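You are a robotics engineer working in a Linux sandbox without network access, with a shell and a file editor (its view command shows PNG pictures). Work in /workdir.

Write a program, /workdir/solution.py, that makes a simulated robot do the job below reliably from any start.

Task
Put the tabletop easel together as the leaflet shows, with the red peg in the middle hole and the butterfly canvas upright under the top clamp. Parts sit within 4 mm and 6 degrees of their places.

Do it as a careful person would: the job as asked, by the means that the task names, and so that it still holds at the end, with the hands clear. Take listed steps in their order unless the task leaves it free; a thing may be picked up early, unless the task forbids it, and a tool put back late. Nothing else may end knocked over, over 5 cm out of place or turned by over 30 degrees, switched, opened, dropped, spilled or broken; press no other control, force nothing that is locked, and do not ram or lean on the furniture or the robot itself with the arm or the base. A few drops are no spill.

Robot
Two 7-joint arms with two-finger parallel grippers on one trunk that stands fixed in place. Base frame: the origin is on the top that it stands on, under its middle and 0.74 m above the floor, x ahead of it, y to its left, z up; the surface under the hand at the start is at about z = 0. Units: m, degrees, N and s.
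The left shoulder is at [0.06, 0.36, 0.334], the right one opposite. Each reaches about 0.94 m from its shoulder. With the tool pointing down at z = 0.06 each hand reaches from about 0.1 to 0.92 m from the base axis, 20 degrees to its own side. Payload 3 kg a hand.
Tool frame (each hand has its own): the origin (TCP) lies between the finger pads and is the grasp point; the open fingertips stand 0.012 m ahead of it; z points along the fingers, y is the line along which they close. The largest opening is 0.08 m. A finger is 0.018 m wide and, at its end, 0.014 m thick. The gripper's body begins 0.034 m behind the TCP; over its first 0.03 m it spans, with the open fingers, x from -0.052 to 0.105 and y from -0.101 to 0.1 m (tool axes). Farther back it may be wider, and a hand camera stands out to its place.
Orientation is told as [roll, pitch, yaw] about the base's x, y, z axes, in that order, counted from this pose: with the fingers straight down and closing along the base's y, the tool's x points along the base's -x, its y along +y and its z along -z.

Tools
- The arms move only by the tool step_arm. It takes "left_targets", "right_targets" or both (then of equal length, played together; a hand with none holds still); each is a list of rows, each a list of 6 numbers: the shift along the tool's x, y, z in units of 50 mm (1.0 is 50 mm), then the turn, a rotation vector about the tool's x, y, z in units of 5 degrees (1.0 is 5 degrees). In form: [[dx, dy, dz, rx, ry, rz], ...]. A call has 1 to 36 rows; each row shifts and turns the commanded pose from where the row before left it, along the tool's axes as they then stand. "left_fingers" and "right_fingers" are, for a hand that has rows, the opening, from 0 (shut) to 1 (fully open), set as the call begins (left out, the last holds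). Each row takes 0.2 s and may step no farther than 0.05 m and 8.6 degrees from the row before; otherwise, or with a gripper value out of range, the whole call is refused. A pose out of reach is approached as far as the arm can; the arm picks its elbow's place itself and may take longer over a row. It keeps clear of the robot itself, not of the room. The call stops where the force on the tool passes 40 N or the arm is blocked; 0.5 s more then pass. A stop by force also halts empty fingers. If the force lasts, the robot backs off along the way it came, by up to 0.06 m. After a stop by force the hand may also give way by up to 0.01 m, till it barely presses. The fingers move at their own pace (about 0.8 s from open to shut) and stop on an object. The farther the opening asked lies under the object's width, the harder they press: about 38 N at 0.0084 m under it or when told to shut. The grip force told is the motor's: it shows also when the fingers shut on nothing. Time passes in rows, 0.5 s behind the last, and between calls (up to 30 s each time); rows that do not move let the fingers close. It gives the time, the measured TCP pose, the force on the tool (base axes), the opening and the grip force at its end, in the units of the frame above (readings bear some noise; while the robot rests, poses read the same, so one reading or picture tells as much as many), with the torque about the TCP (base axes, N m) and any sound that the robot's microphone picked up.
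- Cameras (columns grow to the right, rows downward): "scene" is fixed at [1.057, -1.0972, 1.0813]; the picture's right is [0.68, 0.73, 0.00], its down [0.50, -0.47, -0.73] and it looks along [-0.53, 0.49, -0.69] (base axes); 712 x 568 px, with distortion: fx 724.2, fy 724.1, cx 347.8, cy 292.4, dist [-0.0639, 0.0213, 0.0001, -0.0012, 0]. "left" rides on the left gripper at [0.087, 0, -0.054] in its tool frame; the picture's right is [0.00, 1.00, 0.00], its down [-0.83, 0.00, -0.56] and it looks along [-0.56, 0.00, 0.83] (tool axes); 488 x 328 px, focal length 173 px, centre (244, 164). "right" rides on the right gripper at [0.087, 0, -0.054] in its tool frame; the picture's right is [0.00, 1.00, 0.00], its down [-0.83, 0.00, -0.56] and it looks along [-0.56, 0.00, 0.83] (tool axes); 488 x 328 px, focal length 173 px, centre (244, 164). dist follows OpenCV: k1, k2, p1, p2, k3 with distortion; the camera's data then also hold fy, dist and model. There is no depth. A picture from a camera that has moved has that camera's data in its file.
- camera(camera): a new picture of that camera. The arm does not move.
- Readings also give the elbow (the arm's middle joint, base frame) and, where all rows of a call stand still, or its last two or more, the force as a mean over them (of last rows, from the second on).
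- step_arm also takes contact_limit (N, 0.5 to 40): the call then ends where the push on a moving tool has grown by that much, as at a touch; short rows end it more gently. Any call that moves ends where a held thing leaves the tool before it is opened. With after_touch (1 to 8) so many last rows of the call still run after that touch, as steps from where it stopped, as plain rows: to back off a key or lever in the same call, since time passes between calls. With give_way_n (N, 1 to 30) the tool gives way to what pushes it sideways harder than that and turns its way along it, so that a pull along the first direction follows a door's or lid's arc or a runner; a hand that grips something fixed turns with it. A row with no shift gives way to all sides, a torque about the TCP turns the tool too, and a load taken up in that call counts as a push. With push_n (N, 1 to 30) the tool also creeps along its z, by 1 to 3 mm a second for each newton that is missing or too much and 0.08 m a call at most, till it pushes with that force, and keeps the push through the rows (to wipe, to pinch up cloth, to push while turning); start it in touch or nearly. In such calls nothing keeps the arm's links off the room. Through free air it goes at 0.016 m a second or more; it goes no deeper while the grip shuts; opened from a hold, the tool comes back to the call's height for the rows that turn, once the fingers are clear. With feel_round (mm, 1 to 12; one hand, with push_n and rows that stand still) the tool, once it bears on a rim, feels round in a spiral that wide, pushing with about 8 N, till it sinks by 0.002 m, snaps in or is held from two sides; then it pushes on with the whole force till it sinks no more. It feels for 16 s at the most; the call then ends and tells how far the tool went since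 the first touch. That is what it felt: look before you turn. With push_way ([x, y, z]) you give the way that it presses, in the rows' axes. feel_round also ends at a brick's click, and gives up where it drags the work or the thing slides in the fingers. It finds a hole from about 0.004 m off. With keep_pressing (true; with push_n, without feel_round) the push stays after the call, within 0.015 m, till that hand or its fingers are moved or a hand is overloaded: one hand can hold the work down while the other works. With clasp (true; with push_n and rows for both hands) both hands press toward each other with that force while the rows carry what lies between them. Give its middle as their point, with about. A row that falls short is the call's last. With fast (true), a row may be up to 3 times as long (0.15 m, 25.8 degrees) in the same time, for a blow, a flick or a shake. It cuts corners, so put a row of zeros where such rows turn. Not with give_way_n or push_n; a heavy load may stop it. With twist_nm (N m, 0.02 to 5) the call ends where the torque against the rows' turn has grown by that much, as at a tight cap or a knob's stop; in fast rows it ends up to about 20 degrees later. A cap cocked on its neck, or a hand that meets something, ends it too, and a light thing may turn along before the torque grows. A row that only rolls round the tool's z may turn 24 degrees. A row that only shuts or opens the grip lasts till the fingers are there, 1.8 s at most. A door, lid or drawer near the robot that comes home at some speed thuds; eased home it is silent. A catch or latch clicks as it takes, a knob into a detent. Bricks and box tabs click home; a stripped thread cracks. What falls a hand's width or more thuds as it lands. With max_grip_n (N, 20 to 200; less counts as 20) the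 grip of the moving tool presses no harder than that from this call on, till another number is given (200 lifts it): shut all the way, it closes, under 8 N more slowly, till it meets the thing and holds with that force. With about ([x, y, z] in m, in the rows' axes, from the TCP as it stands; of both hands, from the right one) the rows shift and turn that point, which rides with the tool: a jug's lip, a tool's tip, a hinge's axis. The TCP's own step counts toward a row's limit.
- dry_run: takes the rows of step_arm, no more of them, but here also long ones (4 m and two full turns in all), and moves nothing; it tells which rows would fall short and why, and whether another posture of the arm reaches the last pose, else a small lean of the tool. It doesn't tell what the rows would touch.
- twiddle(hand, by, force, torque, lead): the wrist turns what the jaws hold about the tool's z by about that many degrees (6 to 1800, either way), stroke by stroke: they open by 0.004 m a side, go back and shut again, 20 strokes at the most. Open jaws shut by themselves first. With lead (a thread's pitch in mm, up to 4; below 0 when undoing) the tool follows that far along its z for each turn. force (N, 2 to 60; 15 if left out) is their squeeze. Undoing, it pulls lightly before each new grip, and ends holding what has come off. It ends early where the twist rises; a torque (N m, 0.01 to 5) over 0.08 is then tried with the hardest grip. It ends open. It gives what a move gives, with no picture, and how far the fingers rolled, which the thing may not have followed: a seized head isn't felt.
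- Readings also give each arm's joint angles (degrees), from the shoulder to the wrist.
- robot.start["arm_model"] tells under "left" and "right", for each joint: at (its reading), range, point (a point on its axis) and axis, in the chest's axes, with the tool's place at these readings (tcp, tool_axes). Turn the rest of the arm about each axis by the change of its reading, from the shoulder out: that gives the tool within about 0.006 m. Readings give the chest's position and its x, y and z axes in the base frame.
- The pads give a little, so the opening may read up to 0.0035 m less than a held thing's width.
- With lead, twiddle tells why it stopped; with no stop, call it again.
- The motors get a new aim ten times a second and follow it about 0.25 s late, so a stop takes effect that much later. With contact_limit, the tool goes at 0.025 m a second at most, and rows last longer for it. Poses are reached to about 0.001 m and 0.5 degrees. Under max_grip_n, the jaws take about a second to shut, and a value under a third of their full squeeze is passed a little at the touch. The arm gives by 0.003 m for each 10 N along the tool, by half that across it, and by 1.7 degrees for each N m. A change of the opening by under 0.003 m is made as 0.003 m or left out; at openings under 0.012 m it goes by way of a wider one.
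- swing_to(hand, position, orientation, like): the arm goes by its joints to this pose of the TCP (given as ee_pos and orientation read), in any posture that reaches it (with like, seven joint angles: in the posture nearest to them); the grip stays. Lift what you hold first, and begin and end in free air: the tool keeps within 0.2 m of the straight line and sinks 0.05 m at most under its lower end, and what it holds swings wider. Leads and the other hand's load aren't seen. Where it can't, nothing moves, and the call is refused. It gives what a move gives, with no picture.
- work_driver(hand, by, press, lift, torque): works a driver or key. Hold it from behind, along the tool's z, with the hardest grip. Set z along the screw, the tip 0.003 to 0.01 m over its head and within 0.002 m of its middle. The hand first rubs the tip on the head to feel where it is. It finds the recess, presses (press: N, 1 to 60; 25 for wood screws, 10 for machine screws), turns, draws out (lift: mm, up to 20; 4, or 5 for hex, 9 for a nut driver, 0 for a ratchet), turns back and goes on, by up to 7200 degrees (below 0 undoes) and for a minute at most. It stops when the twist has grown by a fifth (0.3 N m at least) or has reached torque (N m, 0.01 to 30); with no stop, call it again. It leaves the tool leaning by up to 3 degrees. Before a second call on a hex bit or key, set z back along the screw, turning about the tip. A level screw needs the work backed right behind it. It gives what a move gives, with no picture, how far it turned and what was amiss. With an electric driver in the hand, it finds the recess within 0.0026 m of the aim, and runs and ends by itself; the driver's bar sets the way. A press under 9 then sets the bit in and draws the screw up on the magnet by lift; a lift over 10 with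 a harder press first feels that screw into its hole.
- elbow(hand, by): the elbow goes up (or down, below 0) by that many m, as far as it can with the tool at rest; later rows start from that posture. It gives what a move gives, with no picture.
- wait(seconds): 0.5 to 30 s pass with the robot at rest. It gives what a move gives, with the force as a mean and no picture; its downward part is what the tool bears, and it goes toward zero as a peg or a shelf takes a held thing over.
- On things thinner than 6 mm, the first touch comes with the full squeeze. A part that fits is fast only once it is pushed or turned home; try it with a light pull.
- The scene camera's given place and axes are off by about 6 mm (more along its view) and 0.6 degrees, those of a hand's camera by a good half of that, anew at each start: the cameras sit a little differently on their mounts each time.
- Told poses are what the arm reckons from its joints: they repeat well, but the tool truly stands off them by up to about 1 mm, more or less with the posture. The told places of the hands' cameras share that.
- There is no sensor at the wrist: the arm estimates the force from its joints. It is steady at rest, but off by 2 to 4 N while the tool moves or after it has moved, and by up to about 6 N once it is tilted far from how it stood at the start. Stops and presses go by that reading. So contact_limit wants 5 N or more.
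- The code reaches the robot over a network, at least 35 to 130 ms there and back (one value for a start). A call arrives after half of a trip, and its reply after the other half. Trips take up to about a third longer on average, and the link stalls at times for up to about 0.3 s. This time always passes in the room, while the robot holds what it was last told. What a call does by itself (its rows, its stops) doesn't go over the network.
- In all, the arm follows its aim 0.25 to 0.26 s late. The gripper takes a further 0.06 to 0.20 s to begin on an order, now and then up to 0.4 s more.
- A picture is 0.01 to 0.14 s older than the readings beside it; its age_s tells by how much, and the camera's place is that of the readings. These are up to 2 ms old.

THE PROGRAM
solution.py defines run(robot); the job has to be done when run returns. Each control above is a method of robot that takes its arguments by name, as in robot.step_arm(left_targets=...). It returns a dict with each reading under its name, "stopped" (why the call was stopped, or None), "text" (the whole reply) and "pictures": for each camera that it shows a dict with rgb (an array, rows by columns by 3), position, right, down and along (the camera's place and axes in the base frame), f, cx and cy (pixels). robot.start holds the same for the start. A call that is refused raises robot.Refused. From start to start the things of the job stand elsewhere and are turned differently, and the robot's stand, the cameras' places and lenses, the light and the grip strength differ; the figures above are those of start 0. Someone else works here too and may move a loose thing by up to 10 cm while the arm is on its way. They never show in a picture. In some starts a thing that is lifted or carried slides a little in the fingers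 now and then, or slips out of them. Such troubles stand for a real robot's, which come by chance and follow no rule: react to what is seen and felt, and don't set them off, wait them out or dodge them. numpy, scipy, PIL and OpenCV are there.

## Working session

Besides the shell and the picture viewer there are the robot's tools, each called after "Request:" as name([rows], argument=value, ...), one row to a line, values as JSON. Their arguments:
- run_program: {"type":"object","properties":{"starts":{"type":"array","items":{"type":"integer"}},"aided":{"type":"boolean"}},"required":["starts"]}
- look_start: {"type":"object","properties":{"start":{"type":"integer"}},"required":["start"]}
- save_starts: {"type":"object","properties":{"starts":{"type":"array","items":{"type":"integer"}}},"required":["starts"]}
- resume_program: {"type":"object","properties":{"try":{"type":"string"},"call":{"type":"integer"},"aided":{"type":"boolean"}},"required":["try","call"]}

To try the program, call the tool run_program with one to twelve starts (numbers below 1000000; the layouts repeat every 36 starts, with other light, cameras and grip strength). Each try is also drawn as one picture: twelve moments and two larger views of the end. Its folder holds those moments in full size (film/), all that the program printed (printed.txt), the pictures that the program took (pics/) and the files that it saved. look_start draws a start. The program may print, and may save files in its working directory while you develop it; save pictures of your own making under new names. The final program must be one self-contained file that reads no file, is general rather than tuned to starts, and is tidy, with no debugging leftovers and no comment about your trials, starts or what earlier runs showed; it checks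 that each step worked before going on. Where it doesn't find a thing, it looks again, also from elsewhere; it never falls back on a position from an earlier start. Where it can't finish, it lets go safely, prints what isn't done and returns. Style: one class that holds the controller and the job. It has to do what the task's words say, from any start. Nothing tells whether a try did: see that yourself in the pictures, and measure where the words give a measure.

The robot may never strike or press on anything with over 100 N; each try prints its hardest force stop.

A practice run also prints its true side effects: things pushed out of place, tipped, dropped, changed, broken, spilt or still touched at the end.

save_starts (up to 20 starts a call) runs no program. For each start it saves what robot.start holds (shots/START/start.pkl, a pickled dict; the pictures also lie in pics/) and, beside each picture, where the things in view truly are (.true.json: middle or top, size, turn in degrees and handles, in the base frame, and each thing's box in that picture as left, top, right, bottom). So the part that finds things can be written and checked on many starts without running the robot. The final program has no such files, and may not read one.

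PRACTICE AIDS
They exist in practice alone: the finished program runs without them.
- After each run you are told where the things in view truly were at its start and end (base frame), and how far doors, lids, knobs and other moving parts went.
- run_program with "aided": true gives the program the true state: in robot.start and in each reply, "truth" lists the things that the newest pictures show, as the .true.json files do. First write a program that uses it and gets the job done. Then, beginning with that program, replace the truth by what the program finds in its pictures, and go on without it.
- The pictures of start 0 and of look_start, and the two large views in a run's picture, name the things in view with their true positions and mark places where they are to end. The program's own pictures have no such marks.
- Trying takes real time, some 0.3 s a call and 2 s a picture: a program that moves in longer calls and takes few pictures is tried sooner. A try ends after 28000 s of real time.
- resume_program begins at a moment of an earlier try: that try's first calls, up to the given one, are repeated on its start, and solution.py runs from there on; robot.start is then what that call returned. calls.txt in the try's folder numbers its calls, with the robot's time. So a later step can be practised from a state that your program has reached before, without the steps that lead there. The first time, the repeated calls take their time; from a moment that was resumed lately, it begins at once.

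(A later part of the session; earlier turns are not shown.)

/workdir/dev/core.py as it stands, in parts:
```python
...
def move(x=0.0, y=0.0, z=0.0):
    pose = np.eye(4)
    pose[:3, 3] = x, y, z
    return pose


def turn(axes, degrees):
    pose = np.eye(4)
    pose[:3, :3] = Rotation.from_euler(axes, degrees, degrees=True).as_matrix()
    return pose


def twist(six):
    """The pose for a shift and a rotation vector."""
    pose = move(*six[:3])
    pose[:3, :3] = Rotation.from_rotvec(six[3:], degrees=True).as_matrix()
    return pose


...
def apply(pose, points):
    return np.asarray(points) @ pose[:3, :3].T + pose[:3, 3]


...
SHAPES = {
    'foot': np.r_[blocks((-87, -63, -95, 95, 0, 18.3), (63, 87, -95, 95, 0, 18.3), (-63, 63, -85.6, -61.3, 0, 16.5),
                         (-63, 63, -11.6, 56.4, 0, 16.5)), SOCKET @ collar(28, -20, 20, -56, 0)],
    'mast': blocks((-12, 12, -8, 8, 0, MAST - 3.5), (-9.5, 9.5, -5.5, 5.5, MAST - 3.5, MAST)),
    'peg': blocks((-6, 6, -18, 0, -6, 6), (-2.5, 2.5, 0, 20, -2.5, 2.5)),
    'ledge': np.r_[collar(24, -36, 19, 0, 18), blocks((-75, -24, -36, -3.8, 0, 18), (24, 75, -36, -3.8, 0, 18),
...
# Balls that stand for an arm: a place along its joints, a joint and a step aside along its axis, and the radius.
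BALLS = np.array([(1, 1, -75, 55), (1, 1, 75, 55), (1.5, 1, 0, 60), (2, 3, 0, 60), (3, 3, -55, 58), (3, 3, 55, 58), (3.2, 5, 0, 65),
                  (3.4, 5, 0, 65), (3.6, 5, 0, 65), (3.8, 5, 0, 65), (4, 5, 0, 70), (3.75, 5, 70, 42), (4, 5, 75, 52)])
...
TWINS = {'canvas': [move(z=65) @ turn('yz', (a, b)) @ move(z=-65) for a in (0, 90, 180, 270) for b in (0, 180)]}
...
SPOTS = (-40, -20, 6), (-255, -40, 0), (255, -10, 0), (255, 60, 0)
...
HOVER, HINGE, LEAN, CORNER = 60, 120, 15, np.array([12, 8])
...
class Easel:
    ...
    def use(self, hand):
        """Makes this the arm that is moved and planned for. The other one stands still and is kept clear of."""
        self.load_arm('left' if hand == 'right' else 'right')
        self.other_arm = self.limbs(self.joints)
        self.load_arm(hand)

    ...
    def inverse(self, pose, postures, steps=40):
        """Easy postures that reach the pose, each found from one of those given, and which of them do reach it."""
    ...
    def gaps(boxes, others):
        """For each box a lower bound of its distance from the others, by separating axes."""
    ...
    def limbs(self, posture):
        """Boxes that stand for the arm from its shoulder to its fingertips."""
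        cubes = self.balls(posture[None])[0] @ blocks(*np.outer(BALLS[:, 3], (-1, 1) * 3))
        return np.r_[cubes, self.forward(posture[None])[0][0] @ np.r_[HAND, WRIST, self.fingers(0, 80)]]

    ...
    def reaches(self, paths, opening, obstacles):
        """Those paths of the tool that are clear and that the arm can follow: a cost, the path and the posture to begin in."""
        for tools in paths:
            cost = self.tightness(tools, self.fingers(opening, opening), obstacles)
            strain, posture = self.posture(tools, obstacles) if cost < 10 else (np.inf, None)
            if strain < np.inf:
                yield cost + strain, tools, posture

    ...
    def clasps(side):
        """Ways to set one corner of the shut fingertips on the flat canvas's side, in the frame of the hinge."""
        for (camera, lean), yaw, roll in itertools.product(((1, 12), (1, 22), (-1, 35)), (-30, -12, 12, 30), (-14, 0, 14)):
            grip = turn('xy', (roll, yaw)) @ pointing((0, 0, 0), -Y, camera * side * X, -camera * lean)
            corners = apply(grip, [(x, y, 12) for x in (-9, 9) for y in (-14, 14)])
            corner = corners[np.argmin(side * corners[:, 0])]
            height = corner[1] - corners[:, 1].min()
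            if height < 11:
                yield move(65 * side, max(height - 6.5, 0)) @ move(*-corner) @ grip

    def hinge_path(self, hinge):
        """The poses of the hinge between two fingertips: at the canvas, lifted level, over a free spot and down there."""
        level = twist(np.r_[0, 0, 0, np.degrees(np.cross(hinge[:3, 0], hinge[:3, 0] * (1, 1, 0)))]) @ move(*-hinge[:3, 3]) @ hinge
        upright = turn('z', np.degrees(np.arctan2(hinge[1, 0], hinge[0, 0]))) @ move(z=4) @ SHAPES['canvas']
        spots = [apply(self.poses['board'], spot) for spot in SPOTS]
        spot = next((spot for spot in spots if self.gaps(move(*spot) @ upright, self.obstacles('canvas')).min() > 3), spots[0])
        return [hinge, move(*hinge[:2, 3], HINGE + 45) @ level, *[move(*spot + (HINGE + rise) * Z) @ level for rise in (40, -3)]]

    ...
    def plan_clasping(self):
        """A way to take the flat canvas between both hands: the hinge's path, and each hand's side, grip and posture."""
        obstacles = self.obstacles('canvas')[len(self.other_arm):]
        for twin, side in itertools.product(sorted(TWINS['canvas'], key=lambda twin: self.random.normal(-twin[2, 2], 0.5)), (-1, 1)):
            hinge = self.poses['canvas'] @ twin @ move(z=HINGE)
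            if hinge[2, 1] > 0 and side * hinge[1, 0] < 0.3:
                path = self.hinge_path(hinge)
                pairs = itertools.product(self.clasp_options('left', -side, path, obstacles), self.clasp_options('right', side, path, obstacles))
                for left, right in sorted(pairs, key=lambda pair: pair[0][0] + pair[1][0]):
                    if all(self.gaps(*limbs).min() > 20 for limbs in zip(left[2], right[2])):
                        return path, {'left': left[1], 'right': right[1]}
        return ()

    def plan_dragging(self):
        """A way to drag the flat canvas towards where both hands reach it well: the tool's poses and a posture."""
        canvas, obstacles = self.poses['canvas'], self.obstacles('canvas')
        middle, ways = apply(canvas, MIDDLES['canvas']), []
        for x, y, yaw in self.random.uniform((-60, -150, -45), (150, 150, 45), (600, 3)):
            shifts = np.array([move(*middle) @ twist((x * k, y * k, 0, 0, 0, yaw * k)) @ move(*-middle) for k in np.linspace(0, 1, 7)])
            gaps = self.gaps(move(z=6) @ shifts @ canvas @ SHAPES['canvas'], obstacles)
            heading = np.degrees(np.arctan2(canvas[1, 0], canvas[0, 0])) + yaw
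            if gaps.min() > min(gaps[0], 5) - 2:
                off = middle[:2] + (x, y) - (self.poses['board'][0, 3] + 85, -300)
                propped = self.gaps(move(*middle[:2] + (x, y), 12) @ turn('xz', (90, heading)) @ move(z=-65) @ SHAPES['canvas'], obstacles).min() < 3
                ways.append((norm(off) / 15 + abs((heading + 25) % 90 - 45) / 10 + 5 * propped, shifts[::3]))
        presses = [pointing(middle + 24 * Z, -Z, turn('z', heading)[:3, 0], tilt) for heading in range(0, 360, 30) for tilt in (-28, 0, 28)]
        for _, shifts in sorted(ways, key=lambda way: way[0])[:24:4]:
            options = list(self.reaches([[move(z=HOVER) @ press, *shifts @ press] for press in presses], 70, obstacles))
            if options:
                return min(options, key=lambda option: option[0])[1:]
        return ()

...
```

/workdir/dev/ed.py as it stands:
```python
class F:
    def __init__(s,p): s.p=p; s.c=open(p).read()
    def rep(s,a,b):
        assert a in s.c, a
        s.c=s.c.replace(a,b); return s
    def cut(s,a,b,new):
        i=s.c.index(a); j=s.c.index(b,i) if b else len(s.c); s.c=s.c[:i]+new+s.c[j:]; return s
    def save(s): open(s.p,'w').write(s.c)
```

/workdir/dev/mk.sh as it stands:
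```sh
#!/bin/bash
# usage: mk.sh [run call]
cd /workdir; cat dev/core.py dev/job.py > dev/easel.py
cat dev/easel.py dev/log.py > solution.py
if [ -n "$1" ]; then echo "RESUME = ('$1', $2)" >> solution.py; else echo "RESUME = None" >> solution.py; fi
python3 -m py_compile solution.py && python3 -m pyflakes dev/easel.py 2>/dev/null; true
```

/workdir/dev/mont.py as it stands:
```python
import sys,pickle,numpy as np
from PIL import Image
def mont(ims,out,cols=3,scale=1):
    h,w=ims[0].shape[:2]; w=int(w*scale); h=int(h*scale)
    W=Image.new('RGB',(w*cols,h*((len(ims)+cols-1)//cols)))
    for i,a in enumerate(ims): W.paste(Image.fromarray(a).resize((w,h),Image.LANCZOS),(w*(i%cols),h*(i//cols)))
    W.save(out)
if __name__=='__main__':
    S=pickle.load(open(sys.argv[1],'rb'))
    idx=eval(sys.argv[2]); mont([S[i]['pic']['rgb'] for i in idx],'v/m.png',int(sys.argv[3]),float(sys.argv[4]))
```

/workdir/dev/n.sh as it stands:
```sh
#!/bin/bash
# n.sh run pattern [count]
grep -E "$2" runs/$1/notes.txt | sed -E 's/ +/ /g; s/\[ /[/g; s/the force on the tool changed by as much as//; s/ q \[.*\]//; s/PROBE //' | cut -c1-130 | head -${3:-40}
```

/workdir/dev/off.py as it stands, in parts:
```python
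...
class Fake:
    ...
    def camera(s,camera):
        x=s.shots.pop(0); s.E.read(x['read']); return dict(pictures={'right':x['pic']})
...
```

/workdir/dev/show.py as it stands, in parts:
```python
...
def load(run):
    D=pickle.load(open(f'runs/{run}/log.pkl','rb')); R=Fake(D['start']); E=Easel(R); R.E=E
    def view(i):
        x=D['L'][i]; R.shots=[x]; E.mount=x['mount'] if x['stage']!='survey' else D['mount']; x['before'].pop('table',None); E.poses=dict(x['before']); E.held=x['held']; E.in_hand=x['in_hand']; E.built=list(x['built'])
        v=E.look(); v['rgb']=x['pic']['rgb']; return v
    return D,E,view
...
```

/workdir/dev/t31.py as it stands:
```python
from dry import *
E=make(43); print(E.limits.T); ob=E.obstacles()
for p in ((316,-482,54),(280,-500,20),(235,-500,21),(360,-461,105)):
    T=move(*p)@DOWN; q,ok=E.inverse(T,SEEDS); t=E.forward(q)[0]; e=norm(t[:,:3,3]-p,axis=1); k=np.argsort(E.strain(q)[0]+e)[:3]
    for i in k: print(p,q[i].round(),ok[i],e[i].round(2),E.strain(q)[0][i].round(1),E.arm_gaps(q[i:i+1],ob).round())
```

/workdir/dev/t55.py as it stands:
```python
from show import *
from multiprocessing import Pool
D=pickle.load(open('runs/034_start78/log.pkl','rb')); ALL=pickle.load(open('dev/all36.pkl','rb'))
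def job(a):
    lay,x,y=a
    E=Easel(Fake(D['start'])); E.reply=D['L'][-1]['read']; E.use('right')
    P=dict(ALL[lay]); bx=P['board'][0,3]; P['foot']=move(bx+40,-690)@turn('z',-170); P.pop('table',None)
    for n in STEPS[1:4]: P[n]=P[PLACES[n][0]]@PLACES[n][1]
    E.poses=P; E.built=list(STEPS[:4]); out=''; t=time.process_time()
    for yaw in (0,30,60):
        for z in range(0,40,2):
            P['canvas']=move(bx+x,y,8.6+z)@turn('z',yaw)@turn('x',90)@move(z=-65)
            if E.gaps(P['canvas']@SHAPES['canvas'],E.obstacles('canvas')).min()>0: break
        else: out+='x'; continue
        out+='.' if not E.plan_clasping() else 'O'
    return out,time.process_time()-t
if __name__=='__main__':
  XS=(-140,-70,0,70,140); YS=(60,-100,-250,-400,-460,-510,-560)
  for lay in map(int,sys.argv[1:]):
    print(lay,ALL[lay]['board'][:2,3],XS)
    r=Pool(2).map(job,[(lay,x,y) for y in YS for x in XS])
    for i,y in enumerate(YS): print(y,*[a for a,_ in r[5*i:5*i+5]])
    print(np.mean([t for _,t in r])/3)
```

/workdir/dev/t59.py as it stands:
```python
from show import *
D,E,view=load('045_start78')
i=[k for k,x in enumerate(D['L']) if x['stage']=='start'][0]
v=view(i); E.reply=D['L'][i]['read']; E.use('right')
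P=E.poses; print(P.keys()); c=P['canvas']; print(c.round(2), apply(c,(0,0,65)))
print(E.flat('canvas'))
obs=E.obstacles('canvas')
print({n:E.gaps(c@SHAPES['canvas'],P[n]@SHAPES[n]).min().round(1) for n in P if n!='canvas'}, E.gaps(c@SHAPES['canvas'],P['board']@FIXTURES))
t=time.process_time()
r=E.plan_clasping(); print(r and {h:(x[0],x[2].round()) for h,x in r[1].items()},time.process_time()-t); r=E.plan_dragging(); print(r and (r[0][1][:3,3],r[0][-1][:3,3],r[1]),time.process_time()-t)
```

```bash
cd /workdir && python3 - <<'E'
import sys; sys.path.insert(0,'dev')
from ed import F
f=F('dev/core.py')
f.rep("if all(self.gaps(*limbs).min() > 20 for limbs in zip(left[2], right[2])):","if left[0] + right[0] < 6 + self.fumbles and all(self.gaps(*limbs).min() > 20 for limbs in zip(left[2], right[2])):")
f.save()
E
dev/mk.sh 034_start78 373; OMP_NUM_THREADS=1 python3 dev/t59.py | tail -2
```

```text
{'left': (1, array([ 27.,  22.,  23., 129.,  17.,  26., -77.])), 'right': (-1, array([  39.,    2.,  -13.,  156.,  134.,    0., -159.]))} 7.7721742570000005
(array([ 350.3, -165. ,   55.9]), array([ 374. , -279.2,   55.9]), array([ 23.2,   4.6,   5.4, 148.3,  15.8,  53.2,  16.2])) 9.36192228
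```

Request:
resume_program(try="034_start78", call=373, aided=true)

```text
start 78: the program ran to its end; ended at 1460 s after 303 calls; force stops 0; side effects: none; picture: runs/046_start78/film.png
truly, at the start (base frame, m): easel foot middle [0.333, -0.565, 0.035], turned -136.0 degrees; easel mast middle [0.309, -0.209, 0.021], turned 175.0 degrees; ledge peg middle [0.388, -0.095, 0.015], turned 85.0 degrees; canvas ledge middle [0.409, -0.312, 0.019], turned 145.0 degrees; butterfly canvas middle [0.249, -0.144, 0.071], turned 85.0 degrees; top clamp middle [0.408, -0.2, 0.019], turned 86.0 degrees; easel parts board middle [0.324, -0.21, 0.01], turned 85.0 degrees; easel leaflet middle [0.054, -0.682, 0.133], turned 85.0 degrees
truly, at the end (base frame, m): easel foot middle [0.367, -0.7, 0.035], turned -170.0 degrees; easel mast middle [0.376, -0.751, 0.169], turned -170.0 degrees; ledge peg middle [0.373, -0.731, 0.114], turned -155.0 degrees; canvas ledge middle [0.374, -0.735, 0.135], turned -170.0 degrees; butterfly canvas middle [0.372, -0.743, 0.205], turned -170.0 degrees; top clamp middle [0.379, -0.765, 0.272], turned -169.0 degrees; easel leaflet middle [0.037, -0.677, 0.133], turned 89.0 degrees
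An outlook is left out: a pose is out of reach.
An outlook is left out: a pose is out of reach.
Setback: the clamp is not where it was.
Setback: the easel is not where it was.
Setback: the easel is not where it was.
Setback: the easel is not where it was.
The easel is put together.
built 6 cpu 191
```

```bash
cd /workdir && dev/n.sh 046_start78 'BEGIN|TROUBLE|clasp|found|STOP|SOUND|grip|misplace|drag' 70
```

```text
[373 pick_up canvas] BEGIN
[373 find canvas] BEGIN
[384 search] found 0.48
[395 search] found 0.60
[395 pick_up canvas] grip plan_parking 0
[410 stand_up] clasp -2.6 [-1.4, 3.7, -0.5] [-0.7, -4.6, 0.0]
[411 stand_up] clasp -2.8 [-2.4, 3.5, -0.8] [0.5, -5.4, -0.5]
[412 stand_up] clasp -3.0 [-2.1, 5.3, 1.0] [-0.5, -4.5, 0.0]
[413 stand_up] clasp -3.9 [-2.2, 6.3, 0.6] [-0.9, -7.3, 1.3]
[414 stand_up] clasp -4.9 [-0.7, 10.1, -0.3] [-0.9, -10.1, 0.9]
[415 stand_up] clasp -4.3 [-1.6, 7.9, 1.4] [-0.3, -8.7, 0.8]
[416 stand_up] clasp -3.6 [-2.1, 6.6, 0.6] [0.0, -7.5, 0.8]
[417 stand_up] clasp -1.9 [-1.6, 2.0, 1.3] [0.1, -4.1, -0.3]
[418 stand_up] clasp -1.3 [-1.8, 0.9, 0.1] [-0.6, -4.9, 0.1]
[419 stand_up] clasp -2.6 [-2.8, 4.2, 0.4] [0.6, -4.9, 0.4]
[420 stand_up] clasp -1.6 [-2.4, 2.6, 0.9] [-0.6, -4.3, 0.1]
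[421 stand_up] clasp -1.6 [-1.6, 4.2, 0.8] [-0.8, -4.4, 0.2]
[422 stand_up] clasp -2.0 [-2.3, 4.3, 1.4] [-0.5, -4.3, 0.4]
[423 stand_up] clasp -1.6 [-3.1, 1.7, 4.6] [-0.4, -7.3, 8.0]
[424 stand_up] clasp -1.7 [-1.9, 0.3, 3.9] [-0.8, -6.3, 7.8]
[428 find canvas] BEGIN
[440 search] found 0.57
[460 search] found 0.56
[460 pick_up canvas] grip plan_parking 0
[473 stand_up] clasp -2.9 [0.1, 2.1, -0.5] [-1.5, -5.2, -3.7]
[474 stand_up] clasp -2.6 [0.2, 3.1, -1.3] [-2.1, -4.1, -3.2]
[475 stand_up] clasp -2.5 [-1.8, 3.2, 0.5] [-1.5, -4.9, -1.8]
[476 stand_up] clasp -2.5 [0.0, 4.1, -0.1] [-1.2, -4.3, -1.3]
[477 stand_up] clasp -3.0 [-0.1, 3.8, -0.4] [-1.2, -5.3, -2.7]
[478 stand_up] clasp -2.8 [1.1, 3.0, 0.3] [-1.3, -5.7, -2.6]
[479 stand_up] clasp -2.8 [-0.3, 2.7, -1.4] [-2.0, -5.2, -2.8]
[480 stand_up] clasp -2.8 [0.8, 1.5, -1.0] [-0.8, -4.1, -3.4]
[481 stand_up] clasp -3.0 [-0.4, 4.5, -0.1] [-1.6, -6.2, -1.3]
[482 stand_up] clasp -3.5 [-1.9, 4.4, 0.3] [-1.0, -3.9, -2.3]
[483 stand_up] clasp -2.5 [-1.6, 2.5, 2.1] [-2.1, -4.6, -3.4]
[484 stand_up] clasp -3.2 [-2.1, 3.5, 0.1] [-1.8, -4.6, -2.4]
[485 stand_up] clasp -3.5 [-0.3, 5.1, 0.1] [-1.9, -5.8, -3.2]
[486 stand_up] clasp -3.1 [-1.1, 1.8, 1.8] [-0.9, -3.5, -1.8]
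[487 stand_up] clasp -3.2 [-1.0, 2.0, 4.2] [-2.1, -6.6, 0.3]
[491 find canvas] BEGIN
[503 search] found 0.55
[513 search] found 0.66
[513 pick_up canvas] grip plan_placing [47. 0. 113. -0. -138. -0.] 17 39 [32. -3. 10. 148. -26. 71. -24.] 0
[525 put canvas] BEGIN
[534 put canvas] STOP row 14 :  was asked; the commanded pose now [0.2, -0.1, 1.2] w 16.6 35.2 at [327. -760. 249.] t 1132.4
[534 put canvas] slide err [-0.5 1.2 -0.4 -0.1 0.2 -0.2] F [0.2, -0.1, 1.2] w 16.6 STOPPED
[537 release canvas] misplacement canvas 0.58 0.65
[537 pick_up clamp] BEGIN
[537 pick_up clamp] grip plan_placing [4. -8. 17. -0. -148. -0.] 55 77 [21. 11. 11. 145. -35. 48. -24.] 1
[543 take clamp] TROUBLE the clamp is not where it was
[546 pick_up clamp] BEGIN
[546 find clamp] BEGIN
[557 search] found 0.70
[571 search] found 0.68
[571 pick_up clamp] grip plan_placing [4. -8. 17. -0. -148. -0.] 55 77 [23. 10. 6. 146. -30. 42. -28.] 0
[583 put clamp] BEGIN
[591 put clamp] TROUBLE the easel is not where it was
[592 put clamp] BEGIN
[597 put clamp] TROUBLE the easel is not where it was
[607 put_back] STOP row 11 :  was asked; the commanded pose now [1.2, 1.3, 1.5] w 54.3 34.8 at [420. -202. 28.] t 1309.5
[607 put_back] slide err [-0.1 -0.6 -0.1 0.1 0. 0. ] F [1.2, 1.3, 1.5] w 54.3 STOPPED
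[612 find foot] BEGIN
[623 search] found 0.53
[635 search] found 0.59
[635 pick_up clamp] BEGIN
[635 pick_up clamp] grip plan_placing [4. -8. 17. -0. -148. -0.] 55 77 [19. 11. 9. 146. -31. 42. -28.] 0
[647 put clamp] BEGIN
[655 put clamp] TROUBLE the easel is not where it was
[656 put clamp] BEGIN
[665 put clamp] STOP row 6 :  was asked; the commanded pose now l [0.6, 0.0, 0.8] w 54.6 34.9 at [374. -768. 280.] t 1445.4
```

```bash
cd /workdir && cat > dev/tr.py <<'E'
import sys,pickle,numpy as np
D=pickle.load(open(f'runs/{sys.argv[1]}/log.pkl','rb')); last={}
for i,x in enumerate(D['L']):
    for t in x['truth'] or []:
        if any(k in t['name'] for k in sys.argv[2:]):
            v=np.r_[np.multiply(t['centre'],1000),t['yaw']]
            if t['name'] not in last or np.abs(v-last[t['name']]).max()>2: print(i,x['call'],x['stage'],t['name'],v.round()); last[t['name']]=v
E
python3 dev/tr.py 034_start78 leaflet foot; echo; python3 dev/tr.py 046_start78 leaflet foot canvas; sed -n '/583 put/,/600 /p' runs/046_start78/notes.txt | grep -v slide | cut -c1-150 | head -20
```

```text
0 4 survey easel foot [ 333. -565.   35. -136.]
0 4 survey easel leaflet [  38. -677.  133.   89.]
9 36 stand_foot easel foot [ 365. -689.   35. -170.]
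25 105 put peg easel foot [ 367. -693.   35. -170.]
43 191 put peg easel foot [ 367. -696.   35. -170.]
69 288 put peg easel foot [ 368. -699.   35. -170.]

0 379 find canvas easel foot [ 367. -700.   35. -170.]
0 379 find canvas canvas ledge [ 373. -734.  135. -170.]
0 379 find canvas butterfly canvas [ 350. -164.   32.   81.]
6 435 find canvas butterfly canvas [ 428. -229.   34.   81.]
12 497 find canvas butterfly canvas [ 341. -249.   71.   82.]
19 532 put canvas butterfly canvas [ 366. -706.  241. -171.]
19 532 put canvas easel leaflet [  37. -677.  133.   89.]
20 537 release canvas butterfly canvas [ 372. -742.  205. -170.]
[583 put clamp] BEGIN
[583 put clamp] route clamp [21.95, 0.47] [[421, -202, 87], [303, -226, 90], [304, -511, 83], [390, -569, 277], [362, -694, 360]] 10.2
[584 put clamp] PROBE advance 3
[585 put clamp] PROBE advance 16
[587 put clamp] PROBE advance 3
[588 put clamp] PROBE advance 7
[589 put clamp] PROBE advance 21
[591 measure_load] PROBE load 0.56 0.57
[591 measure_load] PROBE slid [ 0.1 -0.5  0.  -0.1  0.7 -0.2] 0.56
[591 put clamp] fit v [32] 0.34 foot+mast+peg+ledge+canvas [ 2.   0.3 -0.4  0.1 -0.   1.6]
[591 put clamp] refit v [32] 0.35 foot+mast+peg+ledge+canvas [ 2.3  0.3 -0.4  0.1 -0.   1.8]
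[591 put clamp] TROUBLE the easel is not where it was
[591 start] PROBE entry
[592 put clamp] BEGIN
[592 put clamp] route clamp [2.1, 0.0] [[363, -694, 360], [362, -691, 360], [361, -684, 360], [359, -679, 360], [359, -675, 364]] 1.9
[593 put clamp] PROBE advance 2
[594 put clamp] PROBE advance 4
[595 put clamp] PROBE advance 6
[596 put clamp] PROBE advance 8
[597 measure_load] PROBE load 0.58 0.59
```

```bash
cd /workdir && python3 - <<'E'
import pickle,glob,numpy as np
for p in sorted(glob.glob('runs/026_*/log.pkl')+glob.glob('runs/030_*/log.pkl')+glob.glob('runs/034_*/log.pkl')):
    D=pickle.load(open(p,'rb'))
    g=lambda T:[np.r_[np.multiply(t['centre'][:2],1000),t['yaw']].round() for t in T or [] if 'leaflet' in t['name']]
    a=g(D['start'].get('truth')); b=[(x['call'],g(x['truth'])[0]) for x in D['L'] if g(x['truth'])]
    print(p[5:16],a,b[0] if b else None,b[-1] if b else None, D['start']['right_ee_pos'])
E
head -8 runs/034_start78/notes.txt | cut -c1-200;  OMP_NUM_THREADS=1 python3 dev/show.py 046_start78 "[32,34,6,7]" 2 1.4
```

```text
026_start60 [] (4, array([  34., -682.,   93.])) (34, array([  34., -682.,   93.])) [0.3614, -0.4492, 0.354]
026_start61 [] (4, array([  31., -748.,   85.])) (237, array([  31., -748.,   85.])) [0.3712, -0.4332, 0.2906]
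026_start62 [] (4, array([  44., -695.,   84.])) (202, array([  44., -695.,   84.])) [0.6945, -0.3598, 0.2408]
026_start63 [] (4, array([  44., -696.,  105.])) (187, array([  44., -696.,  105.])) [0.3498, -0.4631, 0.3473]
026_start64 [] (4, array([  40., -717.,   99.])) (179, array([  40., -717.,   99.])) [0.3592, -0.4727, 0.3237]
026_start65 [array([   0., -676.,   89.])] (4, array([   0., -676.,   89.])) (178, array([   0., -676.,   89.])) [0.3635, -0.5397, 0.2677]
026_start66 [] (4, array([  39., -714.,   86.])) (217, array([  39., -714.,   86.])) [0.4043, -0.4842, 0.3205]
026_start67 [] (4, array([   9., -672.,   85.])) (166, array([   9., -672.,   85.])) [0.3888, -0.4808, 0.3555]
026_start68 [] (4, array([  41., -769.,   90.])) (170, array([  41., -769.,   90.])) [0.3823, -0.5084, 0.2591]
026_start69 [array([  79., -724.,   91.])] (4, array([  79., -724.,   91.])) (204, array([  79., -724.,   91.])) [0.3729, -0.4801, 0.3158]
026_start70 [array([  54., -722.,   95.])] (4, array([  54., -722.,   95.])) (158, array([  54., -722.,   95.])) [0.3645, -0.5086, 0.2697]
026_start71 [] (4, array([  39., -725.,   86.])) (189, array([  39., -725.,   86.])) [0.4171, -0.5445, 0.3231]
030_start60 [] (4, array([  34., -682.,   93.])) (364, array([  34., -682.,   93.])) [0.3614, -0.4492, 0.354]
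030_start72 [array([  60., -697.,   90.])] (4, array([  60., -697.,   90.])) (161, array([  60., -697.,   90.])) [0.4184, -0.518, 0.2676]
030_start73 [] (22, array([  -5., -715.,   76.])) (183, array([  -5., -715.,   76.])) [0.3251, -0.5021, 0.3295]
030_start74 [array([ 119., -713.,   90.])] (4, array([ 119., -713.,   90.])) (166, array([ 119., -713.,   90.])) [0.4327, -0.5134, 0.3334]
030_start75 [] (4, array([   7., -690.,   85.])) (163, array([   7., -690.,   85.])) [0.4574, -0.5176, 0.3352]
030_start76 [] (22, array([ -10., -709.,   89.])) (384, array([ -10., -709.,   89.])) [0.3399, -0.4471, 0.346]
030_start77 [] (22, array([ -39., -742.,   93.])) (144, array([ -39., -742.,   93.])) [0.4221, -0.5226, 0.2856]
030_start78 [array([  54., -682.,   85.])] (4, array([  38., -677.,   89.])) (598, array([  37., -677.,   90.])) [0.3748, -0.4817, 0.3077]
034_start76 [] (20, array([ -10., -709.,   89.])) (254, array([ -10., -709.,   89.])) [0.3399, -0.4471, 0.346]
034_start77 [] (21, array([ -39., -742.,   93.])) (144, array([ -39., -742.,   93.])) [0.4221, -0.5226, 0.2856]
034_start78 [array([  54., -682.,   85.])] (4, array([  38., -677.,   89.])) (529, array([  37., -677.,   89.])) [0.3748, -0.4817, 0.3077]
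034_start79 [array([  35., -741.,   93.])] (4, array([  35., -741.,   93.])) (275, array([  35., -741.,   93.])) [0.3607, -0.521, 0.2959]
034_start80 [] (21, array([ -63., -682.,   85.])) (191, array([ -63., -682.,   85.])) [0.4018, -0.538, 0.3068]
034_start81 [] (4, array([  36., -706.,   91.])) (173, array([  36., -706.,   91.])) [0.3624, -0.4676, 0.3204]
034_start82 [] (4, array([  30., -707.,   88.])) (324, array([  30., -707.,   88.])) [0.3506, -0.5132, 0.3508]
034_start83 [] (21, array([ -10., -716.,   90.])) (172, array([ -10., -716.,   90.])) [0.388, -0.4577, 0.2769]
[17 search] PROBE found 0.71
[17 search] PROBE found 0.72
[17 search] refit v [0, 1, 2, 3, 4, 5] 0.66 ledge [-0.  -0.  -0.   0.1 -0.  -0. ]
[17 search] refit v [0, 1, 2, 3, 4, 5] 0.34 ledge [ 0.  -0.8  2.6 -6.7 -1.2 -0.1]
[17 search] refit v [0, 1, 2, 3, 4, 5] 0.21 ledge [-7.4  0.3 -7.8  6.2 14.5 -4.3]
[17 search] refit v [0, 1, 2, 3, 4, 5] 0.24 ledge [ 1.   3.2  0.8  2.3 -5.1  0.1]
[17 search] PROBE found 0.66
[17 search] refit v [0, 1, 2, 3, 4, 5] 0.70 clamp [ 0.  -0.   0.  -0.3 -0.1  0. ]
```

View /workdir/v/m.png

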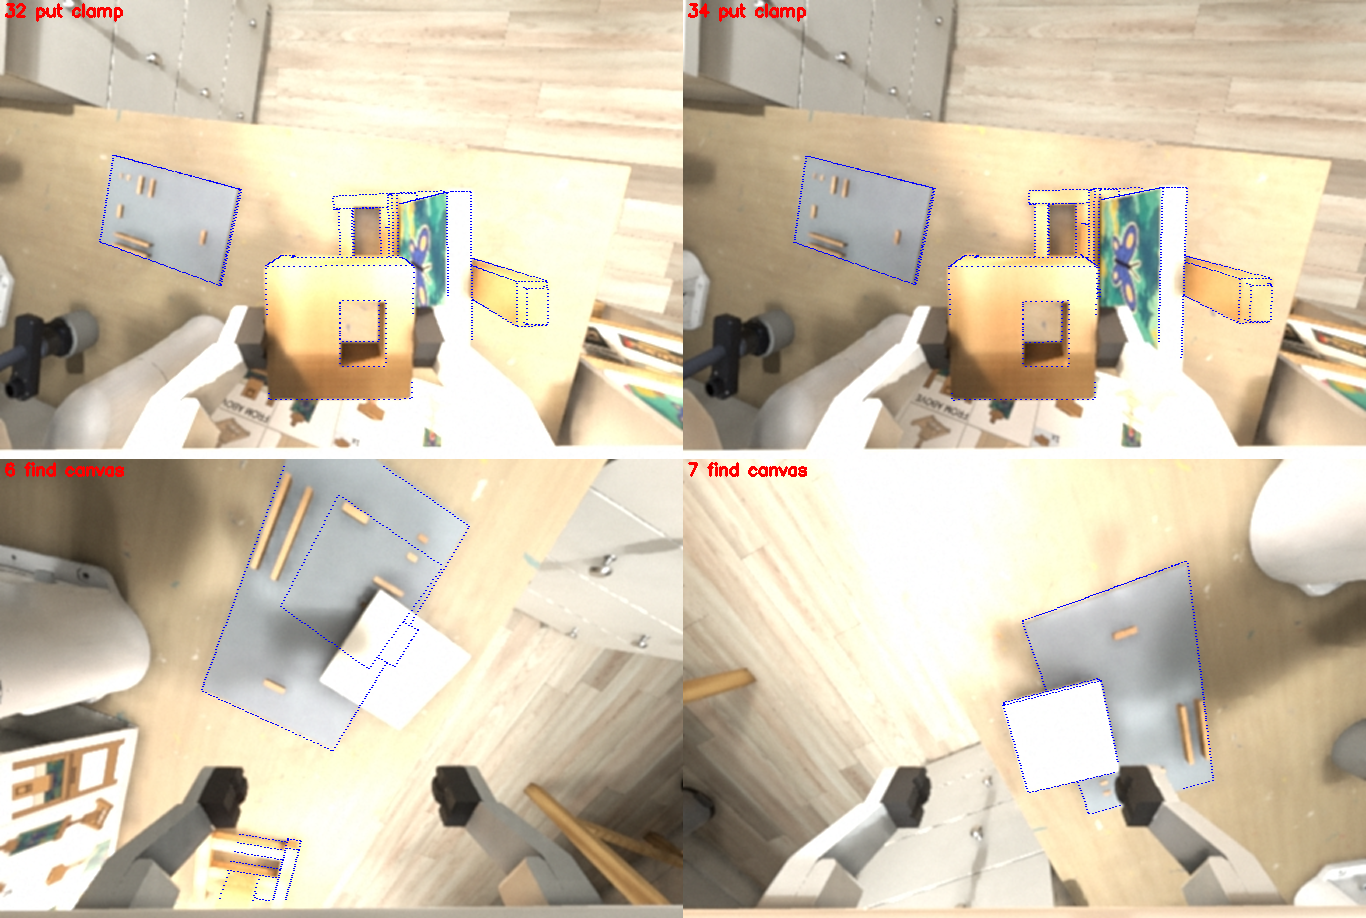

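```bash
cd /workdir && cat > solution.py <<'E'
def run(robot):
    r = robot.start
    for h in ('left', 'right'): print(h, r[f'{h}_ee_pos'], r[f'{h}_orientation'], r[f'{h}_joint angles'])
    for c in ('right', 'left'):
        print([(t['centre'], t['yaw']) for t in robot.camera(camera=c)['truth'] if 'butterfly' in t['name']])
E
grep -E "^\[42[4-8]" runs/046_start78/notes.txt | cut -c1-200
```

```text
[424 stand_up] PROBE clasp -1.7 [-1.9, 0.3, 3.9] [-0.8, -6.3, 7.8]
[425 stand_up] slide err [-0.2  0.   1.3  0.2  0.   0.1] F [-2.6, -2.0, 0.1] w 0.0 q [ 28  21  27 129  18  23 -75] 
[426 stand_up] slide err [ 0.1  0.1  0.4 -0.  -0.  -0. ] F [0.3, 0.0, 0.0] w 0.0 q [ -38  -24   69  170   95   19 -111] 
[428 find canvas] BEGIN
```

Request:
resume_program(try="046_start78", call=422, aided=true)

```text
start 78: the program ran to its end; ended at 871 s after 2 calls; force stops 0; side effects: easel canvas is still touched; picture: runs/047_start78/film.png
truly, at the start (base frame, m): easel foot middle [0.333, -0.565, 0.035], turned -136.0 degrees; easel mast middle [0.309, -0.209, 0.021], turned 175.0 degrees; ledge peg middle [0.388, -0.095, 0.015], turned 85.0 degrees; canvas ledge middle [0.409, -0.312, 0.019], turned 145.0 degrees; butterfly canvas middle [0.249, -0.144, 0.071], turned 85.0 degrees; top clamp middle [0.408, -0.2, 0.019], turned 86.0 degrees; easel parts board middle [0.324, -0.21, 0.01], turned 85.0 degrees; easel leaflet middle [0.054, -0.682, 0.133], turned 85.0 degrees
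truly, at the end (base frame, m): easel foot middle [0.367, -0.7, 0.035], turned -170.0 degrees; easel mast middle [0.376, -0.751, 0.169], turned -170.0 degrees; ledge peg middle [0.373, -0.731, 0.114], turned -153.0 degrees; canvas ledge middle [0.373, -0.734, 0.135], turned -170.0 degrees; butterfly canvas middle [0.38, -0.204, 0.096], turned 86.0 degrees; top clamp middle [0.419, -0.201, 0.017], turned 85.0 degrees; easel parts board middle [0.324, -0.208, 0.01], turned 86.0 degrees
left [0.3764, -0.1253, 0.1627] [-0.6, -18.9, -110.4] [28.7, 18.1, 26.4, 127.8, 18.1, 27.1, -72.7]
right [0.3769, -0.2858, 0.1631] [-9.5, -17.0, 53.3] [-30.1, -35.4, 62.6, 172.5, 83.2, 27.9, -95.9]
[([0.38, -0.204, 0.096], 86.0)]
[([0.38, -0.204, 0.096], 86.0)]
```

```bash
cd /workdir && python3 -c "
import glob,sys; sys.path.insert(0,'dev')
from mont import mont
import cv2
mont([cv2.imread(p)[...,::-1] for p in sorted(glob.glob('runs/047_start78/pics/*.png'))[-2:]],'v/m.png',2,1)"
```

```text
(no output)
```

View /workdir/v/m.png

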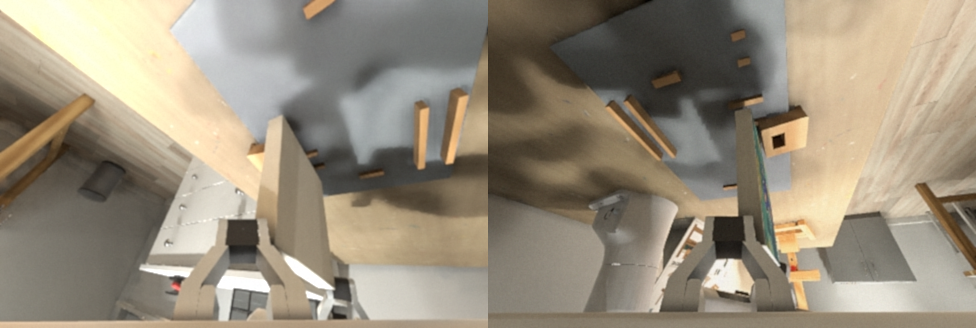

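```bash
cd /workdir && python3 - <<'E'
import sys; sys.path.insert(0,'dev')
from ed import F
f=F('dev/core.py')
f.cut("    def hinge_path(","    def plan_dragging",'''    def hinge_paths(self, obstacles):
        """Paths for a hinge near an edge of the flat canvas, the shortest first: lifted level, over a free spot and down."""
        paths = []
        for hinge in self.poses['canvas'] @ TWINS['canvas'] @ move(z=HINGE):
            axis = hinge[:3, 0]
            level = twist(np.r_[0, 0, 0, np.degrees(np.cross(axis, axis * (1, 1, 0)))]) @ move(*-hinge[:3, 3]) @ hinge
            upright = turn('z', np.degrees(np.arctan2(axis[1], axis[0]))) @ move(z=4) @ SHAPES['canvas']
            for spot in [hinge[:3, 3] * (1, 1, 0), *apply(self.poses['board'], SPOTS)]:
                if hinge[2, 1] > 0 and self.gaps(move(*spot) @ upright, obstacles).min() > 3:
                    lowering = [move(*spot + (HINGE + rise) * Z) @ level for rise in (40, -3)]
                    paths.append([hinge, move(*hinge[:2, 3], HINGE + 45) @ level, *lowering])
        return sorted(paths, key=lambda path: norm(path[1] - path[2]) + self.random.uniform(0, 100))

    def clasp_options(self, hand, side, path, obstacles):
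        """The ways for one hand to go along a hinge's path: a cost, its side, grip and posture, and its limbs on the way."""
        self.use(hand)
        frames, options = [move(z=HOVER) @ path[0] @ move(x=10 * side), *path], []
        for cost, tools, posture in self.reaches([frames @ grip for grip in self.clasps(side)], 0, obstacles):
            postures = list(itertools.accumulate(tools, lambda last, tool: self.inverse(tool, last[None], 20)[0][0], initial=posture))
            if np.abs(np.array(postures)[..., None] - self.limits).min() > 12:
                options.append((cost, (side, inv(path[0]) @ tools[1], posture), [self.limbs(posture) for posture in postures]))
        return options

    def plan_clasping(self):
        """A way to take the flat canvas between both hands: the hinge's path, and each hand's side, grip and posture."""
        obstacles = self.obstacles('canvas')[len(self.other_arm):]
        for path in self.hinge_paths(obstacles)[:10]:
            side = -np.sign(path[0][1, 0])
            pairs = itertools.product(self.clasp_options('left', -side, path, obstacles), self.clasp_options('right', side, path, obstacles))
            for left, right in sorted(pairs, key=lambda pair: pair[0][0] + pair[1][0]):
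                if all(self.gaps(*limbs).min() > 20 for limbs in zip(left[2], right[2])):
                    return path, {'left': left[1], 'right': right[1]}
        return ()

''')
f.save()
F('dev/t59.py').rep("print(r and {h","print(r and r[0][-1][:3,3], r and {h").save()
E
dev/mk.sh 034_start78 373; OMP_NUM_THREADS=1 python3 dev/t59.py | tail -2;  time OMP_NUM_THREADS=1 python3 dev/t55.py 41
```

```text
() () 15.185170456
(array([ 350.3, -165. ,   55.9]), array([ 371.7, -265.5,   55.9]), array([ 19.7,   4.7,   8.8, 148.3,  15.4,  53.1,  16.5])) 16.787989127
41 [ 252.3 -209.3] (-140, -70, 0, 70, 140)/workdir/dev/easel.py:216: RuntimeWarning: invalid value encountered in divide
  axes /= norm(axes, axis=2, keepdims=True)
/workdir/dev/easel.py:216: RuntimeWarning: invalid value encountered in divide
  axes /= norm(axes, axis=2, keepdims=True)
multiprocessing.pool.RemoteTraceback: 
"""
Traceback (most recent call last):
  File "/workdir/dev/t55.py", line 15, in job
    out+='.' if not E.plan_clasping() else 'O'
                    ~~~~~~~~~~~~~~~^^
  File "/workdir/dev/easel.py", line 874, in plan_clasping
    pairs = itertools.product(self.clasp_options('left', -side, path, obstacles), self.clasp_options('right', side, path, obstacles))
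                              ~~~~~~~~~~~~~~~~~~^^^^^^^^^^^^^^^^^^^^^^^^^^^^^^^^
  File "/workdir/dev/easel.py", line 863, in clasp_options
    for cost, tools, posture in self.reaches([frames @ grip for grip in self.clasps(side)], 0, obstacles):
                                ~~~~~~~~~~~~^^^^^^^^^^^^^^^^^^^^^^^^^^^^^^^^^^^^^^^^^^^^^^^^^^^^^^^^^^^^^
  File "/workdir/dev/easel.py", line 831, in reaches
    strain, posture = self.posture(tools, obstacles) if cost < 10 else (np.inf, None)
                      ~~~~~~~~~~~~^^^^^^^^^^^^^^^^^^
  File "/workdir/dev/easel.py", line 257, in posture
    postures, reached = self.inverse(pose, before, 20 if index else 40)
                        ~~~~~~~~~~~~^^^^^^^^^^^^^^^^^^^^^^^^^^^^^^^^^^^
  File "/workdir/dev/easel.py", line 194, in inverse
    twists = Rotation.from_matrix(pose[:3, :3] @ tools[:, :3, :3].transpose(0, 2, 1)).as_rotvec()
             ~~~~~~~~~~~~~~~~~~~~^^^^^^^^^^^^^^^^^^^^^^^^^^^^^^^^^^^^^^^^^^^^^^^^^^^^
  File "scipy/spatial/transform/_rotation.pyx", line 1143, in scipy.spatial.transform._rotation.Rotation.from_matrix
ValueError: Non-positive determinant (left-handed or null coordinate frame) in rotation matrix 0: [[ 0.1 -0.1  0.1]
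 [ 0.1 -0.1  0.1]
 [ 0.7 -0.5  0.5]].
"""

The above exception was the direct cause of the following exception:

Traceback (most recent call last):
  File "/workdir/dev/t55.py", line 21, in <module>
    r=Pool(2).map(job,[(lay,x,y) for y in YS for x in XS])
ValueError: Non-positive determinant (left-handed or null coordinate frame) in rotation matrix 0: [[ 0.1 -0.1  0.1]
 [ 0.1 -0.1  0.1]
 [ 0.7 -0.5  0.5]].

real	3m52.941s
user	6m50.529s
sys	0m8.111s
```

```bash
cd /workdir && python3 - <<'E'
import sys; sys.path.insert(0,'dev')
from ed import F
F('dev/core.py').rep("side = -np.sign(path[0][1, 0])","side = 1 if path[0][1, 0] < 0 else -1").save()
F('dev/t59.py').cut("t=time.process_time()",None,"""print(E.limits.T)
obs=obs[len(E.other_arm):]
for path in E.hinge_paths(obs)[:10]:
    side = 1 if path[0][1, 0] < 0 else -1
    L,R=E.clasp_options('left', -side, path, obs), E.clasp_options('right', side, path, obs)
    print(path[0][:3,3].round(),path[0][:3,0],path[-1][:3,3].round(),len(L),len(R), max([(min(g),g) for g in ([int(E.gaps(*l).min()) for l in zip(a[2],b[2])] for a in L for b in R)],default=None))
""").save()
E
dev/mk.sh 034_start78 373; OMP_NUM_THREADS=1 python3 dev/t59.py | tail -12
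```

```text
[[-164.  -99. -164.    6. -164.  -33. -209.]
 [ 164.   99.  164.  174.  164.  179.  119.]]
[ 342. -219.   29.] [ 1.  -0.2  0.2] [ 342. -252.  123.] 2 12 (17, [30, 30, 33, 32, 21, 17])
[ 359. -111.   35.] [-1.   0.2 -0.2] [355.  43. 117.] 2 1 (19, [38, 38, 38, 19, 37, 38])
[ 359. -111.   35.] [-1.   0.2 -0.2] [285.  48. 117.] 0 12 None
[ 403. -174.   44.] [0.2 1.  0. ] [ 342. -252.  123.] 24 0 None
[ 297. -156.   20.] [-0.2 -1.  -0. ] [ 342. -252.  123.] 25 0 None
[ 359. -111.   35.] [-1.   0.2 -0.2] [ 342. -252.  123.] 4 9 (10, [54, 53, 31, 43, 18, 10])
[ 297. -156.   20.] [-0.2 -1.  -0. ] [355.  43. 117.] 1 0 None
[ 403. -174.   44.] [0.2 1.  0. ] [285.  48. 117.] 0 1 None
[ 342. -219.   29.] [ 1.  -0.2  0.2] [285.  48. 117.] 0 10 None
[ 297. -156.   20.] [-0.2 -1.  -0. ] [285.  48. 117.] 0 0 None
```

```bash
cd /workdir && python3 - <<'E'
import sys; sys.path.insert(0,'dev')
from ed import F
F('dev/core.py').rep("(1, 1, -75, 55), (1, 1, 75, 55)","(1, 1, -75, 65), (1, 1, 75, 65)").rep("self.gaps(*limbs).min() > 20","self.gaps(*limbs).min() > 12").rep("(-30, -12, 12, 30), (-14, 0, 14)","(-50, -30, -12, 12, 30, 50), (-14, 0, 14)").save()
E
dev/mk.sh 034_start78 373; OMP_NUM_THREADS=1 python3 dev/t59.py | tail -10; sed -i 's/YS=(60,-100,-250,-400,-460,-510,-560)/YS=(60,-100,-250,-400,-460,-510)/; s/XS=(-140,-70,0,70,140)/XS=(-70,-30,10,70,140)/' dev/t55.py; time OMP_NUM_THREADS=1 python3 dev/t55.py 41
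```

```text
[ 342. -219.   29.] [ 1.  -0.2  0.2] [ 342. -252.  123.] 4 9 (31, [35, 35, 37, 31, 33, 37])
[ 359. -111.   35.] [-1.   0.2 -0.2] [355.  43. 117.] 2 1 (16, [25, 25, 21, 16, 31, 32])
[ 359. -111.   35.] [-1.   0.2 -0.2] [285.  48. 117.] 0 3 None
[ 403. -174.   44.] [0.2 1.  0. ] [ 342. -252.  123.] 38 0 None
[ 297. -156.   20.] [-0.2 -1.  -0. ] [ 342. -252.  123.] 38 0 None
[ 359. -111.   35.] [-1.   0.2 -0.2] [ 342. -252.  123.] 4 2 (6, [37, 37, 48, 55, 7, 6])
[ 297. -156.   20.] [-0.2 -1.  -0. ] [355.  43. 117.] 1 0 None
[ 403. -174.   44.] [0.2 1.  0. ] [285.  48. 117.] 1 1 (-3, [11, 11, -3, -3, -3, -3])
[ 342. -219.   29.] [ 1.  -0.2  0.2] [285.  48. 117.] 0 2 None
[ 297. -156.   20.] [-0.2 -1.  -0. ] [285.  48. 117.] 1 0 None
41 [ 252.3 -209.3] (-70, -30, 10, 70, 140)
60 ... O.O ... OOO xxx
-100 .O. .OO ..O OOO OOO
-250 xxx .Ox .OO OOO OOO
-400 xxx Oxx OOO OOO OOO
-460 xxx .xO OOO OOO OOO
-510 x.. ... .OO .OO OOO
7.267433931744445
real	5m38.319s
user	10m42.379s
sys	0m13.107s
```

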